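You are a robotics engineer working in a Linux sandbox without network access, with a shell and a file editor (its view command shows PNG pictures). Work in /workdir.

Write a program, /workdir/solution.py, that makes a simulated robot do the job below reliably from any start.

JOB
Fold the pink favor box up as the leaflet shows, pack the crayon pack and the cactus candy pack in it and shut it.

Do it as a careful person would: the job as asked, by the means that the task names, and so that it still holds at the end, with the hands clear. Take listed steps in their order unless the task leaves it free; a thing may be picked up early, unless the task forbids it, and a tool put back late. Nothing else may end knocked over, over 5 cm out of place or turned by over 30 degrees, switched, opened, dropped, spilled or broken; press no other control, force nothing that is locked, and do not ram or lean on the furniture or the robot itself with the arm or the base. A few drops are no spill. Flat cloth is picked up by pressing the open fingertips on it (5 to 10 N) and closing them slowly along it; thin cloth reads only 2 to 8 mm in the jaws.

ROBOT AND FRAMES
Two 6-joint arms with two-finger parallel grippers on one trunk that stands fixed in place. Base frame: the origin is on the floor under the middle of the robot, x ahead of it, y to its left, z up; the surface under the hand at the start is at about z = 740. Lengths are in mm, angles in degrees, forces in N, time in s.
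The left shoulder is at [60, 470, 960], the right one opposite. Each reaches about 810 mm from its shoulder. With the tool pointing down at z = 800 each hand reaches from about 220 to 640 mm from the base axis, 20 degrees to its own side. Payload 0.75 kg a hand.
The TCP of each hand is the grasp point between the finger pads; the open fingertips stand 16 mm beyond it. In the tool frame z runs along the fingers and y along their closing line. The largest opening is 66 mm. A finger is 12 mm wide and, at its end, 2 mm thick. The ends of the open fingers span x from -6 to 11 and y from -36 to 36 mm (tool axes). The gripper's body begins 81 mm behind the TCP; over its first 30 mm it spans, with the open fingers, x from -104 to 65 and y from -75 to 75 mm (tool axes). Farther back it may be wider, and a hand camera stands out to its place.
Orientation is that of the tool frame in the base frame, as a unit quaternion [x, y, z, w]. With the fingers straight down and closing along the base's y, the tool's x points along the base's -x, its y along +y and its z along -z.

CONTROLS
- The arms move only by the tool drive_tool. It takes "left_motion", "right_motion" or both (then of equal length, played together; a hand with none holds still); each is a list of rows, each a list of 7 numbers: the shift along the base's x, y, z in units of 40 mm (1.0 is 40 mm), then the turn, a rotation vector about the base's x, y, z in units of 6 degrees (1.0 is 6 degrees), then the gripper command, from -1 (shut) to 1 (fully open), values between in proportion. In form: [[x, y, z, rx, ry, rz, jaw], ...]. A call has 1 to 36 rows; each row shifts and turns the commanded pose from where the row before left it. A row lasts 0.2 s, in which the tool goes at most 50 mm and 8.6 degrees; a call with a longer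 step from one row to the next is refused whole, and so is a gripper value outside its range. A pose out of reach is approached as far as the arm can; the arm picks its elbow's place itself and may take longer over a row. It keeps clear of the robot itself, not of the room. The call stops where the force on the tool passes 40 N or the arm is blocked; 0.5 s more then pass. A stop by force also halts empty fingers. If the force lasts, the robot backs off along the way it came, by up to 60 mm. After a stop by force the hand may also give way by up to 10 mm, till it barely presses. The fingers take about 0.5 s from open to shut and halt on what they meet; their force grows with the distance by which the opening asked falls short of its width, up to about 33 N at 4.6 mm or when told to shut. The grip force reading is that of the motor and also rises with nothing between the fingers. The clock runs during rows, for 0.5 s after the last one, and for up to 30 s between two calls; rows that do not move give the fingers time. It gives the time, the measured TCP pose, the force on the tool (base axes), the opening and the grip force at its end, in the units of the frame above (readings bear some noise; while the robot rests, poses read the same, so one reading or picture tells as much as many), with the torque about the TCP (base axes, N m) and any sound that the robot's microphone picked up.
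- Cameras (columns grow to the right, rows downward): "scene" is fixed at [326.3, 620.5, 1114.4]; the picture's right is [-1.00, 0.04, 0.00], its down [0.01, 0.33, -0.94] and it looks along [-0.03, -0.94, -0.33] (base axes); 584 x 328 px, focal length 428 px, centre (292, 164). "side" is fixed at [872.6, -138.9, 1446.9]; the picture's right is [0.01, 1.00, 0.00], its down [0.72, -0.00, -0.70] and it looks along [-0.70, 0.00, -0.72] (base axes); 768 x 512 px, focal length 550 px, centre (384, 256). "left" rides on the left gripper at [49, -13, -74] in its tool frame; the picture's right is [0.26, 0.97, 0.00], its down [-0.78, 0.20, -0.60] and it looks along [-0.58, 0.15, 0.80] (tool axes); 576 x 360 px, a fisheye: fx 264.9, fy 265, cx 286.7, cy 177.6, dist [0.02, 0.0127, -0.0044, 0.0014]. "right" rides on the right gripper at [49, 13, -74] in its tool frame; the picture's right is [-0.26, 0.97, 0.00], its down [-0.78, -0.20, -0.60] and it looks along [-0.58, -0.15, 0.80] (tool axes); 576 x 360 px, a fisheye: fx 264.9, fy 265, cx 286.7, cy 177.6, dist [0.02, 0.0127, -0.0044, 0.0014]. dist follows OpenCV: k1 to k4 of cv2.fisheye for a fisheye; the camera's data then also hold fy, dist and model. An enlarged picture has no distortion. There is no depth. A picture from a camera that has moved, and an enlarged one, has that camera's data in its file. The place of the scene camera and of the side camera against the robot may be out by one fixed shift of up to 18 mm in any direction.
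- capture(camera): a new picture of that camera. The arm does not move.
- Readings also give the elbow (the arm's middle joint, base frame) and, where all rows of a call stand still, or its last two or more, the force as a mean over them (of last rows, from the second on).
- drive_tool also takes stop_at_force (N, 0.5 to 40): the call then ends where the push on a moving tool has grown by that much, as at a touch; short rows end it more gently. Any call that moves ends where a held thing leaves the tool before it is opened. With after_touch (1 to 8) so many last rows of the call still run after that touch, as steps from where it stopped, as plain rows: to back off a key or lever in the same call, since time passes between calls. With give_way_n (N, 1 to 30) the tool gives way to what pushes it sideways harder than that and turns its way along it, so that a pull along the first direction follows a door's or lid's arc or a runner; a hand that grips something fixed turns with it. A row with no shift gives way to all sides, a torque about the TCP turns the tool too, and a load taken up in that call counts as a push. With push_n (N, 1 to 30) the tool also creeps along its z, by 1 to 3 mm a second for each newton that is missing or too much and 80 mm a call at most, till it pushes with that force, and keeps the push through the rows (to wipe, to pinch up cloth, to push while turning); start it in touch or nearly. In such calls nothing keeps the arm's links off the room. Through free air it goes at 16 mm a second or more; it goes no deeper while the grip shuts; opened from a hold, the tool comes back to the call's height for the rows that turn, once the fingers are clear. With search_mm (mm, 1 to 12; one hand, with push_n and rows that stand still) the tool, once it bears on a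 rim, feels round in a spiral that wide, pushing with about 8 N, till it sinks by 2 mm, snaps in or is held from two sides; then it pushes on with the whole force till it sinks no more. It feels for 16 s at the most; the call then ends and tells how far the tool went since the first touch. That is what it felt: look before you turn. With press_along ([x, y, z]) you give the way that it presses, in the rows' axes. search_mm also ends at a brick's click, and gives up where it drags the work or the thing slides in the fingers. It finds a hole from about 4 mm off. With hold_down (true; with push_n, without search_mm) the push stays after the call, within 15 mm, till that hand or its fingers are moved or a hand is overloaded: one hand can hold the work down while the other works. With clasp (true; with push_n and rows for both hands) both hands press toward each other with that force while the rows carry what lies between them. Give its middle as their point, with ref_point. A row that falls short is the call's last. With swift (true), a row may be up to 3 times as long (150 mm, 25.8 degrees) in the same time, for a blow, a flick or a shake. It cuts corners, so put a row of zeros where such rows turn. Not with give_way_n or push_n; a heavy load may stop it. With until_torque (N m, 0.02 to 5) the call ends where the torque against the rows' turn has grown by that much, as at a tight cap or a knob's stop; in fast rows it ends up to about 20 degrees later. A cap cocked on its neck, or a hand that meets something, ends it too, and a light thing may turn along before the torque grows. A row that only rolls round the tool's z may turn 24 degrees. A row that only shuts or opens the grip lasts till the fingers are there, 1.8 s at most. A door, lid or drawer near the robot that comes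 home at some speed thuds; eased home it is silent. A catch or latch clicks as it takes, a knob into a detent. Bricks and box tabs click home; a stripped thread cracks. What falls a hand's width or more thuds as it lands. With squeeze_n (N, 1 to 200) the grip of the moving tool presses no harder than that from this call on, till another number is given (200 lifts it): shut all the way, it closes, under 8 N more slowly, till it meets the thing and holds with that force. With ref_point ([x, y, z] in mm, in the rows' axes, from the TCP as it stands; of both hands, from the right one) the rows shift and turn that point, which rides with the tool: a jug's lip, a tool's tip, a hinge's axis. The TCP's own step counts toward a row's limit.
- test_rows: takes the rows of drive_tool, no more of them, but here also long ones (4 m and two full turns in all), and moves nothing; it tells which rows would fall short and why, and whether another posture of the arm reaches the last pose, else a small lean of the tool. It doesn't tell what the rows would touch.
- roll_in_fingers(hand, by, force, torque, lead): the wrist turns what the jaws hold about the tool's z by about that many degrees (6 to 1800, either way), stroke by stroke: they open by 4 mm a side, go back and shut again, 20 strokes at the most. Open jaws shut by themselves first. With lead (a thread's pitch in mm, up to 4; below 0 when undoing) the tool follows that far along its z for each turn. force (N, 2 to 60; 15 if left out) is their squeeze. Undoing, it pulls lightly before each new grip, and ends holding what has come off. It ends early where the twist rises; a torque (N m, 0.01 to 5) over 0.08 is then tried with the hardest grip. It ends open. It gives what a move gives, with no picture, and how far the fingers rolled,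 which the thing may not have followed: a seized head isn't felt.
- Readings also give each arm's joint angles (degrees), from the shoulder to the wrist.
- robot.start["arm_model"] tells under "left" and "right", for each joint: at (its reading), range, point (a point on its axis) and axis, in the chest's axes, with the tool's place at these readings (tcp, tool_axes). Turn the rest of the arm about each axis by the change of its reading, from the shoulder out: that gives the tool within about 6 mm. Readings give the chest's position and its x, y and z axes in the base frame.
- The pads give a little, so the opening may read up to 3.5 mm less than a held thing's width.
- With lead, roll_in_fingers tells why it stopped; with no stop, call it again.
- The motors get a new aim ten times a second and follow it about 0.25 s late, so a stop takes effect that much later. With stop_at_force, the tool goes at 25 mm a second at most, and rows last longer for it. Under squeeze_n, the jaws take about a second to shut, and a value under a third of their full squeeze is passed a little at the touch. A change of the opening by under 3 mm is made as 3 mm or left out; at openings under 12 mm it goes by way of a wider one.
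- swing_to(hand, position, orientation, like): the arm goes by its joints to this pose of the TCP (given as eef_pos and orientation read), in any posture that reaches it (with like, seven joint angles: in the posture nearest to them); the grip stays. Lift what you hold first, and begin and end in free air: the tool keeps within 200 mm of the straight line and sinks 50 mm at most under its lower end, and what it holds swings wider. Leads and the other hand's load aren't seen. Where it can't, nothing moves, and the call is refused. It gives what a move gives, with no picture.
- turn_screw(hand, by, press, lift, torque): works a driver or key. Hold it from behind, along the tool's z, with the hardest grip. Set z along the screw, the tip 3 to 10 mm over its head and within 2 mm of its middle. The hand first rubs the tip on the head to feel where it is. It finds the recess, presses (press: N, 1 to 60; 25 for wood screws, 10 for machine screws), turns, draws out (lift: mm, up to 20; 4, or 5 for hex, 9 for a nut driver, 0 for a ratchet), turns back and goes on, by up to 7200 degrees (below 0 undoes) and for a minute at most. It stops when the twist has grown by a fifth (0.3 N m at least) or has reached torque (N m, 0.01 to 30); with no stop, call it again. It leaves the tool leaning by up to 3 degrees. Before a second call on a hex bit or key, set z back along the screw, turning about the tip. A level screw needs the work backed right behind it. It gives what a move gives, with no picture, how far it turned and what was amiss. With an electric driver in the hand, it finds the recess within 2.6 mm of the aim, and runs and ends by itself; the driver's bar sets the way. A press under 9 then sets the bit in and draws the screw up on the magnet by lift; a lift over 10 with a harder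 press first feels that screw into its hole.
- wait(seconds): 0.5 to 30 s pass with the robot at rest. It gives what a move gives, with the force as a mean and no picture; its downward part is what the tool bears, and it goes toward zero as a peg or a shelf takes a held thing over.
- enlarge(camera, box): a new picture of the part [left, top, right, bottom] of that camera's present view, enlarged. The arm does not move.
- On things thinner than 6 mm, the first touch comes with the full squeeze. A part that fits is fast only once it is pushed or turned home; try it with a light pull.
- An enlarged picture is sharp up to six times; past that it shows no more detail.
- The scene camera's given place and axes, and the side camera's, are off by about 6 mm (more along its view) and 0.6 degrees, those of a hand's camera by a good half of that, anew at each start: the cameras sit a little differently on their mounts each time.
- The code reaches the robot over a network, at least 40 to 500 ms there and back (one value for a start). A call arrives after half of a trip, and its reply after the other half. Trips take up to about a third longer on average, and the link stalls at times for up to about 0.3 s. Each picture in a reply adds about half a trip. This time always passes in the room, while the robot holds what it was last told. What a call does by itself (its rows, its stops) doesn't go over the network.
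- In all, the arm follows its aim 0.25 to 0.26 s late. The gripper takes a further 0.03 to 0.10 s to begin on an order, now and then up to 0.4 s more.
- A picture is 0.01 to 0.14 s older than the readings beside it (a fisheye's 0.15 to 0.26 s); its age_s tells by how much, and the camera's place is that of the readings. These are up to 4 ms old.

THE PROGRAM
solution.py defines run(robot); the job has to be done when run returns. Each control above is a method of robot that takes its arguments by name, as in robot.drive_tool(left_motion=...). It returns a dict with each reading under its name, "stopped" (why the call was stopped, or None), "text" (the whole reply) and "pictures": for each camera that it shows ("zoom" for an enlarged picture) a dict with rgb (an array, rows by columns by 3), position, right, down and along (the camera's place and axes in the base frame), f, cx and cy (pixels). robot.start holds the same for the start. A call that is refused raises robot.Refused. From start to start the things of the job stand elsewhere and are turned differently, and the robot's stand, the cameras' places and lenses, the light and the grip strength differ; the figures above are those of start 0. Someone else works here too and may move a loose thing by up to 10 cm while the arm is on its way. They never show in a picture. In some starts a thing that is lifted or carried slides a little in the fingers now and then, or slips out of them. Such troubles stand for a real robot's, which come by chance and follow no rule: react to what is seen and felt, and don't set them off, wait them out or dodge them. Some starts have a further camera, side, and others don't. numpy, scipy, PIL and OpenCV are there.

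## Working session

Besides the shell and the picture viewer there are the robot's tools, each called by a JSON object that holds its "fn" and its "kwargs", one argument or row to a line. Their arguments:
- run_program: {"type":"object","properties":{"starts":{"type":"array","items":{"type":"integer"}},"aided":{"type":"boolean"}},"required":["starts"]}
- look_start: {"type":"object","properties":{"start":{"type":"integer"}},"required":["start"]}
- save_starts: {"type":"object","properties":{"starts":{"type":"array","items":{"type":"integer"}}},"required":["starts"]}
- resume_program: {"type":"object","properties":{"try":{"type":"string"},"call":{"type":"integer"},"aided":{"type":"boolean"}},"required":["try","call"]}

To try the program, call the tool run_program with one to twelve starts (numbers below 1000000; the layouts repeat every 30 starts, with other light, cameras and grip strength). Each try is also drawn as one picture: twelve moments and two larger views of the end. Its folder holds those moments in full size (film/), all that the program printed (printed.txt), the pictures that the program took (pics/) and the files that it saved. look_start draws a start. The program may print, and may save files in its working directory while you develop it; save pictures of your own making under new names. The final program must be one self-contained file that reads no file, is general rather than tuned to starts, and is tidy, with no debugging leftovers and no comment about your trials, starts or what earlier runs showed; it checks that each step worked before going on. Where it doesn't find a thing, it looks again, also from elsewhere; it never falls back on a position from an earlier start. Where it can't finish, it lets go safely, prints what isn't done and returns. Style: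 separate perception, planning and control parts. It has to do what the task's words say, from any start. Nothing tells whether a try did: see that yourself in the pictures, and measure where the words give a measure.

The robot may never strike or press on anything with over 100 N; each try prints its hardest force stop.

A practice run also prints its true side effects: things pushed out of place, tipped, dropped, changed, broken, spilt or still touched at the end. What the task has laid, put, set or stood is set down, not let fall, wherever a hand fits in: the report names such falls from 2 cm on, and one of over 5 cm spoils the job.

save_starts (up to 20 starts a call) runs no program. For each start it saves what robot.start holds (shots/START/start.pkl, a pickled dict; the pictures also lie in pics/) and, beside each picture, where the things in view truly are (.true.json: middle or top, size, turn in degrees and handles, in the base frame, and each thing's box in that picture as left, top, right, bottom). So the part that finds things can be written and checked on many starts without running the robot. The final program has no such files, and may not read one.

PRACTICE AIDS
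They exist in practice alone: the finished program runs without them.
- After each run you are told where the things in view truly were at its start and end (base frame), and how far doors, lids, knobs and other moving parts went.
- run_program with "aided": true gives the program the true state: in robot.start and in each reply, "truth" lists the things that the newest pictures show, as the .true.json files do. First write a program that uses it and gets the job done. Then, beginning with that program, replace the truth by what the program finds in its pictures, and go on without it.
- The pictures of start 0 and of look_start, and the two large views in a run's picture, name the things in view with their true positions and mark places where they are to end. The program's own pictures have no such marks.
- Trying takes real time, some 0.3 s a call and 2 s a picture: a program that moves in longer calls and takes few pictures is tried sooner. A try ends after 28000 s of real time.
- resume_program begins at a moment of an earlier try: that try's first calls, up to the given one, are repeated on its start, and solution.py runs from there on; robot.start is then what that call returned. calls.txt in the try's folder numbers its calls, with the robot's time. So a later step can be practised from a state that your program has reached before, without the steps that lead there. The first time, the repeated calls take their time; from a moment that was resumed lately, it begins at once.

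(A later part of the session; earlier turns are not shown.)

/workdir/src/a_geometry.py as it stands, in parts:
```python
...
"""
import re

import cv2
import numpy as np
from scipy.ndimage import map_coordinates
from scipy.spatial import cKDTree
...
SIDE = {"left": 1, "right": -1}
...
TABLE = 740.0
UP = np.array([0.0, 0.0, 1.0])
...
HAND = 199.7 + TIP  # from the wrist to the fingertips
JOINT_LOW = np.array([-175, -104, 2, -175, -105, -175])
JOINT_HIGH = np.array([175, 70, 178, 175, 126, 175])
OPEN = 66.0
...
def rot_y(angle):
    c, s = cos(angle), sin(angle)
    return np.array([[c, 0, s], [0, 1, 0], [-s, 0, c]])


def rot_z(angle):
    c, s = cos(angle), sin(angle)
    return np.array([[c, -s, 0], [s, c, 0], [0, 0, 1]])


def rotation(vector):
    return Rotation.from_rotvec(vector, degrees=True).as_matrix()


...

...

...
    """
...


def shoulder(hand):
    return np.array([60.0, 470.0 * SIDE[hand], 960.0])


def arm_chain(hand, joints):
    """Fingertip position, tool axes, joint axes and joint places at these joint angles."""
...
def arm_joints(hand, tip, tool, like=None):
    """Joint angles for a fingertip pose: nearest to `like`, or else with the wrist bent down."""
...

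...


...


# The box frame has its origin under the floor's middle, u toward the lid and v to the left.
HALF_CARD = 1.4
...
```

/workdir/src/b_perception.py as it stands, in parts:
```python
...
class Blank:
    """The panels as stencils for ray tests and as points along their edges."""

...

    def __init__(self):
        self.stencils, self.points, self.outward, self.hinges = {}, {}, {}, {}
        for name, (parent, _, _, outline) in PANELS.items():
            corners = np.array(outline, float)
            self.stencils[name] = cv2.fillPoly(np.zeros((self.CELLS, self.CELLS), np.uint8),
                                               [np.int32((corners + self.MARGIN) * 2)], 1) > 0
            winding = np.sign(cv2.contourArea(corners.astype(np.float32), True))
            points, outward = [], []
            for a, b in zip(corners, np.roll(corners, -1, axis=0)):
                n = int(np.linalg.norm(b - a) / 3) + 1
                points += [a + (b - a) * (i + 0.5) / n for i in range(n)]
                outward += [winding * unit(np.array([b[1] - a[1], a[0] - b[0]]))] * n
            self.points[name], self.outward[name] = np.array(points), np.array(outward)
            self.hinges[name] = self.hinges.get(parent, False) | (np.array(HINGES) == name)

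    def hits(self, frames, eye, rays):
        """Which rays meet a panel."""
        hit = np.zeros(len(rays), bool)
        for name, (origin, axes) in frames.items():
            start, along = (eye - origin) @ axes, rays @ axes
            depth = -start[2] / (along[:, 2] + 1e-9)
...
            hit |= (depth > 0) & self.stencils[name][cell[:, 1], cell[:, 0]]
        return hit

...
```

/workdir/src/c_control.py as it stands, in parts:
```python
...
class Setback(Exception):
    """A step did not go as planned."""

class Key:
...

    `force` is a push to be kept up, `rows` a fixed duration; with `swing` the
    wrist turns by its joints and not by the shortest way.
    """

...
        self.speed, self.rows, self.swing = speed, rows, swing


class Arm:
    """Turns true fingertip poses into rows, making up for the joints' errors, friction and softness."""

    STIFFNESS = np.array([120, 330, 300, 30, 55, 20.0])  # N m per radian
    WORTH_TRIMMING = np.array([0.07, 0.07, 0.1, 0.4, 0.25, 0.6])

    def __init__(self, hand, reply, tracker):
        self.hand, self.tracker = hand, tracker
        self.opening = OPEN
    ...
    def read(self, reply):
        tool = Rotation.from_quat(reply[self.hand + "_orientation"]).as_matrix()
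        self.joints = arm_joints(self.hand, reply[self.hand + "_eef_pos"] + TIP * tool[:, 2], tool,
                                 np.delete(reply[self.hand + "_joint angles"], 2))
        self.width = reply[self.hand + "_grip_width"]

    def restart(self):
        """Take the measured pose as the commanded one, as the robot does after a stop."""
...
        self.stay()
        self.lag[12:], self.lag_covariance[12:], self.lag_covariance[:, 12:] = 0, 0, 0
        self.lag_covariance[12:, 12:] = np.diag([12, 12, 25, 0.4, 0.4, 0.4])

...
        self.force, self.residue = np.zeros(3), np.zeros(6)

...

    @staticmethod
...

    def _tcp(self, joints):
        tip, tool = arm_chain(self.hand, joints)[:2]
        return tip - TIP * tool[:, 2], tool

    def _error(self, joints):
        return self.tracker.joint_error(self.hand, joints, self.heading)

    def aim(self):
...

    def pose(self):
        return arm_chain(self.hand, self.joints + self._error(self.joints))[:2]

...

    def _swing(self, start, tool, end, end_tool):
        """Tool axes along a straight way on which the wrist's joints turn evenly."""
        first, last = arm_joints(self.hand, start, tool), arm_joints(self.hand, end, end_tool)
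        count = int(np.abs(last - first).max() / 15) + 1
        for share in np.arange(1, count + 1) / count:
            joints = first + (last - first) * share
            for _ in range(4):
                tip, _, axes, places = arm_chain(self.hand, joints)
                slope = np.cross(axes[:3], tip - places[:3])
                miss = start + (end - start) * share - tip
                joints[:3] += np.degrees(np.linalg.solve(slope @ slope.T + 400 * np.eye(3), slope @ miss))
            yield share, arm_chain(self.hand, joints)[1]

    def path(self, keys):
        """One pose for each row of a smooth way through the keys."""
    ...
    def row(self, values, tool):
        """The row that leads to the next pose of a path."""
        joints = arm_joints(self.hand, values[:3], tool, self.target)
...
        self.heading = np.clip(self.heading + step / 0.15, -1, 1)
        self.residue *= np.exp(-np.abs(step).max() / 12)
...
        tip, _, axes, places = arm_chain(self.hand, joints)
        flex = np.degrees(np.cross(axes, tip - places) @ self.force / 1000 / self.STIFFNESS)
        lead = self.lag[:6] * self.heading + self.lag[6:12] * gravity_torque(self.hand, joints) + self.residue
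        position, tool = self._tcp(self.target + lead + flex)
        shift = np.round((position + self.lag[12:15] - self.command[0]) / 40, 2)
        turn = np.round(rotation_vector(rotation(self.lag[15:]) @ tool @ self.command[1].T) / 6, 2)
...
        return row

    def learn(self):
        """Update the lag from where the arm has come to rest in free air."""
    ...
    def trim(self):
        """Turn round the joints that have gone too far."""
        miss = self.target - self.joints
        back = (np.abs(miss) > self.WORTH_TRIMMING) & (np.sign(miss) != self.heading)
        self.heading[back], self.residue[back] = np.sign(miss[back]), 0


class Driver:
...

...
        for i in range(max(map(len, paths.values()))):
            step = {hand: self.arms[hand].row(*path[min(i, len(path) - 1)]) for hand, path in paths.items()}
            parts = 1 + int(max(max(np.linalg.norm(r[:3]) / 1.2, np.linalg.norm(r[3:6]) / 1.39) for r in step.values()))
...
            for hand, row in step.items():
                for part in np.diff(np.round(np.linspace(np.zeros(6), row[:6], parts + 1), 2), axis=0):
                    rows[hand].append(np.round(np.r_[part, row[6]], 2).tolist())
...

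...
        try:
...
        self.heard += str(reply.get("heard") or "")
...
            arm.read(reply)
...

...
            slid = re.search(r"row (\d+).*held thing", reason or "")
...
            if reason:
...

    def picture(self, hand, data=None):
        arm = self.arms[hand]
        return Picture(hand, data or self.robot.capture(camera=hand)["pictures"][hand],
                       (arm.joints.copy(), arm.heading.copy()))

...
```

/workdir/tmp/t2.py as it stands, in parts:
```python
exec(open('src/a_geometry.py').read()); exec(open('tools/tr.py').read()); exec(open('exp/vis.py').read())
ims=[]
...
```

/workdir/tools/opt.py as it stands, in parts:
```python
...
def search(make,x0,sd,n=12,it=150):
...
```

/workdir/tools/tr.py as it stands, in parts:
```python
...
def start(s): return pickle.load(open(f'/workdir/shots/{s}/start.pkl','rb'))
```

```bash
cd /workdir; python3 - <<'E'
import re
p='src/b_perception.py';s=open(p).read()
s=s.replace("    MARGIN = 100\n","    MARGIN, CELLS = 120, 480\n").replace("np.zeros((440, 440), np.uint8)","np.zeros((self.CELLS, self.CELLS), np.uint8)")
s=s.replace("""            cell = np.clip((start[:2] + along[:, :2] * depth[:, None] + self.MARGIN) * 2, 0, 439).astype(int)
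""","""            place = start[:2] + along[:, :2] * depth[:, None]
            cell = np.clip((place + self.MARGIN) * 2, 0, self.CELLS - 1).astype(int)
""")
open(p,'w').write(s)
p='src/a_geometry.py';s=open(p).read()
s=s.replace('"""\nimport cv2\n','"""\nimport re\n\nimport cv2\n')
s=s.replace('''def shoulder(hand):''','''def attitude(hand, out=0, back=0, turn=0, pitch=0):
    """Axes of a hand that points down, with its body leaning out to its side and away from the robot.

    At turn 0 the jaws close across and the camera is on the robot's side, at turn 90 it is outside.
    """
    s = SIDE[hand]
    return rot_y(pitch) @ rotation([-s * out, back, 0]) @ rot_z(-s * turn) @ np.diag([-1.0, 1.0, -1.0])


def shoulder(hand):''')
s=s.replace('''# The box frame has''','''# Outermost points of a gripper, in tool axes from the fingertips, and the upper front edge of the robot's base.
HULL = np.array([(x, s * y, z) for s in (1, -1) for x, y, z in (
    (8, 35, 0), (-24, 58, -58), (24, 58, -58), (-35, 75, -100), (29, 75, -100),
    (64, 24, -95), (-104, 26, -106), (-117, 26, -130), (-37, 38, -245))])
BASE_X, BASE_Z = 150.0, 833.0


def room(hand, tip, tool, stand):
    """Least margin (about mm) of a pose to the arm's limits, the robot's base and the leaflet's stand."""
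    joints, hull = arm_joints(hand, tip, tool), tip + HULL @ tool.T
    margins = [594 - np.linalg.norm(tip - HAND * tool[:, 2] - shoulder(hand)),
               3 * np.minimum(joints - JOINT_LOW, JOINT_HIGH - joints).min() - 24,
               3 * joints[4] - 45,
               np.linalg.norm(np.maximum(hull[:, ::2] - (BASE_X, BASE_Z), 0), axis=1).min() - 42]
    for x, y, z in hull:
        margins.append(stand[np.abs(stand[:, 1] - y) < 25, 0].min(initial=np.inf) + 0.3 * (z - TABLE) - x - 12)
    return min(margins)


# The box frame has''')
open(p,'w').write(s)

p='src/c_control.py';s=open(p).read()
a=s.index('class Key:');b=s.index('class Arm:')
s=s[:a]+'''class Key:
    """A waypoint for the middle of a hand's fingertips. What is left out stays as it is.

    `force` is a push to be kept up, `rows` a fixed duration; with `swing` the
    wrist turns by its joints and not by the shortest way.
    """

    def __init__(self, hand, position=None, axes=None, opening=None, speed=150, force=None, rows=None, swing=False):
        self.hand, self.position, self.axes, self.opening, self.force = hand, position, axes, opening, force
        self.speed, self.rows, self.swing = speed, rows, swing


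'''+s[b:]
s=s.replace('''        self.target = self.joints + self._error(self.joints)
''','''        self.target = self.joints
''')
s=s.replace('''        return arm_chain(self.hand, self.target)[:2]
''','''        return arm_chain(self.hand, self.target + self._error(self.target))[:2]
''')
s=s.replace('''        joints = arm_joints(self.hand, values[:3], tool, self.target)
        step = joints - self.target
''','''        joints = arm_joints(self.hand, values[:3], tool, self.target)
        nearly = joints - self._error(self.target)
        step = joints - self._error(nearly) - self.target
''').replace('''        self.target, self.opening, self.force = joints, values[3], values[4:]
''','''        self.target, self.opening, self.force = joints - self._error(nearly), values[3], values[4:]
''').replace("self._tcp(joints - self._error(joints) + lead + flex)","self._tcp(self.target + lead + flex)")
s=s.replace("miss = self.target - self.joints - self._error(self.joints)","miss = self.target - self.joints")
a=s.index('    def _rows(self, keys):');b=s.index('    def picture(self')
s=s[:a]+'''    def _rows(self, paths):
        """Rows along the paths, and for each row the number of its pose."""
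        rows, numbers = {hand: [] for hand in paths}, []
        for i in range(max(map(len, paths.values()))):
            step = {hand: self.arms[hand].row(*path[min(i, len(path) - 1)]) for hand, path in paths.items()}
            parts = 1 + int(max(max(np.linalg.norm(r[:3]) / 1.2, np.linalg.norm(r[3:6]) / 1.39) for r in step.values()))
            numbers += [i] * parts
            for hand, row in step.items():
                for part in np.diff(np.round(np.linspace(np.zeros(6), row[:6], parts + 1), 2), axis=0):
                    rows[hand].append(np.round(np.r_[part, row[6]], 2).tolist())
        return rows, numbers

    def _send(self, rows, options):
        """Play one call's rows; returns why they were cut short, if they were."""
        try:
            reply = self.robot.drive_tool(**{hand + "_motion": rows[hand] for hand in rows}, **options)
        except self.robot.Refused as refusal:
            return f"refused: {refusal}"
        self.heard += str(reply.get("heard") or "")
        reason = reply["stopped"]
        for hand, arm in self.arms.items():
            arm.read(reply)
            arm.confirm(rows.get(hand, []))
            if reply["stopped"] or any(hand in name and "out of reach" in name for name in reply):
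                arm.restart()
                reason = reason or "a pose was out of reach"
        return reason

    def _play(self, paths, options, slips=3):
        """Follow the paths, and go on where a stop only says that card has slid between the jaws."""
        rows, numbers = self._rows(paths)
        holds = {hand: arm.path([Key(hand)]) for hand, arm in self.arms.items() if hand not in paths}
        for first in range(0, len(numbers), 36):
            reason = self._send({hand: rows[hand][first:first + 36] for hand in rows}, options)
            slid = re.search(r"row (\\d+).*held thing", reason or "")
            if slid and slips:
                done = numbers[min(first + int(slid.group(1)), len(numbers)) - 1]
                rest = {hand: path[done:] + 2 * path[-1:] for hand, path in paths.items()}
                return self._play({**holds, **rest}, options, slips - 1)
            if reason:
                for hand in paths:
                    self.arms[hand].stay()
                raise Setback(reason)

    def move(self, *keys, free=False, exact=False, **options):
        """Move the hands through their keys. With `free` they end in free air; `exact` then trims the miss."""
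        hands = [hand for hand in SIDE if any(key.hand == hand for key in keys)]
        self._play({hand: self.arms[hand].path([key for key in keys if key.hand == hand]) for hand in hands}, options)
        for hand in hands if free or exact else []:
            self.arms[hand].learn()
        off = [hand for hand in hands if exact and np.linalg.norm(self.arms[hand].miss()) > 2]
        if off:
            for hand in off:
                self.arms[hand].trim()
            self.move(*map(Key, off))

    def press(self, hands, force, height=1.5):
        """Lower the fingertips onto a level surface and keep pressing on it."""
        arms, keys = [self.arms[hand] for hand in hands], []
        for arm in arms:
            position, tool = arm.aim()
            position[2] = TABLE + height + abs(tool[2, 1]) * arm.opening / 2 + 5 * abs(tool[2, 0])
            keys += [Key(arm.hand, position, speed=50), Key(arm.hand, force=-force * UP)]
        self.move(*keys)
        keys = [Key(arm.hand, arm.aim()[0] + arm.miss() * UP, speed=50) for arm in arms if abs(arm.miss()[2]) > 3]
        if keys:
            self.move(*keys)

'''+s[b:]
s=s.replace('''        self.command = self._tcp(self.joints)
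        self.target = self.joints
        self.force, self.residue = np.zeros(3), np.zeros(6)
''','''        self.sent = self._tcp(self.joints)
        self.stay()
''')
s=s.replace('''    def _tcp(self, joints):''','''    def stay(self):
        """Drop the rows that were not sent and aim at where the hand is."""
        self.command, self.target = self.sent, self.joints
        self.force, self.residue = np.zeros(3), np.zeros(6)

    def confirm(self, rows):
        for row in np.array(rows):
            self.sent = self._advance(self.sent, row)

    @staticmethod
    def _advance(pose, row):
        return pose[0] + 40 * row[:3], rotation(6 * row[3:6]) @ pose[1]

    def _tcp(self, joints):''')
s=s.replace('''        self.command = self.command[0] + 40 * shift, rotation(6 * turn) @ self.command[1]
        return np.r_[shift, turn, np.clip(2 * self.opening / OPEN - 1, -1, 1)]
''','''        row = np.r_[shift, turn, np.clip(2 * self.opening / OPEN - 1, -1, 1)]
        self.command = self._advance(self.command, row)
        return row
''')
s=s.replace('''    def _swing(self''','''    def miss(self):
        return self.pose()[0] - self.aim()[0]

    def _swing(self''')
open(p,'w').write(s)
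E
```

```text
(no output)
```

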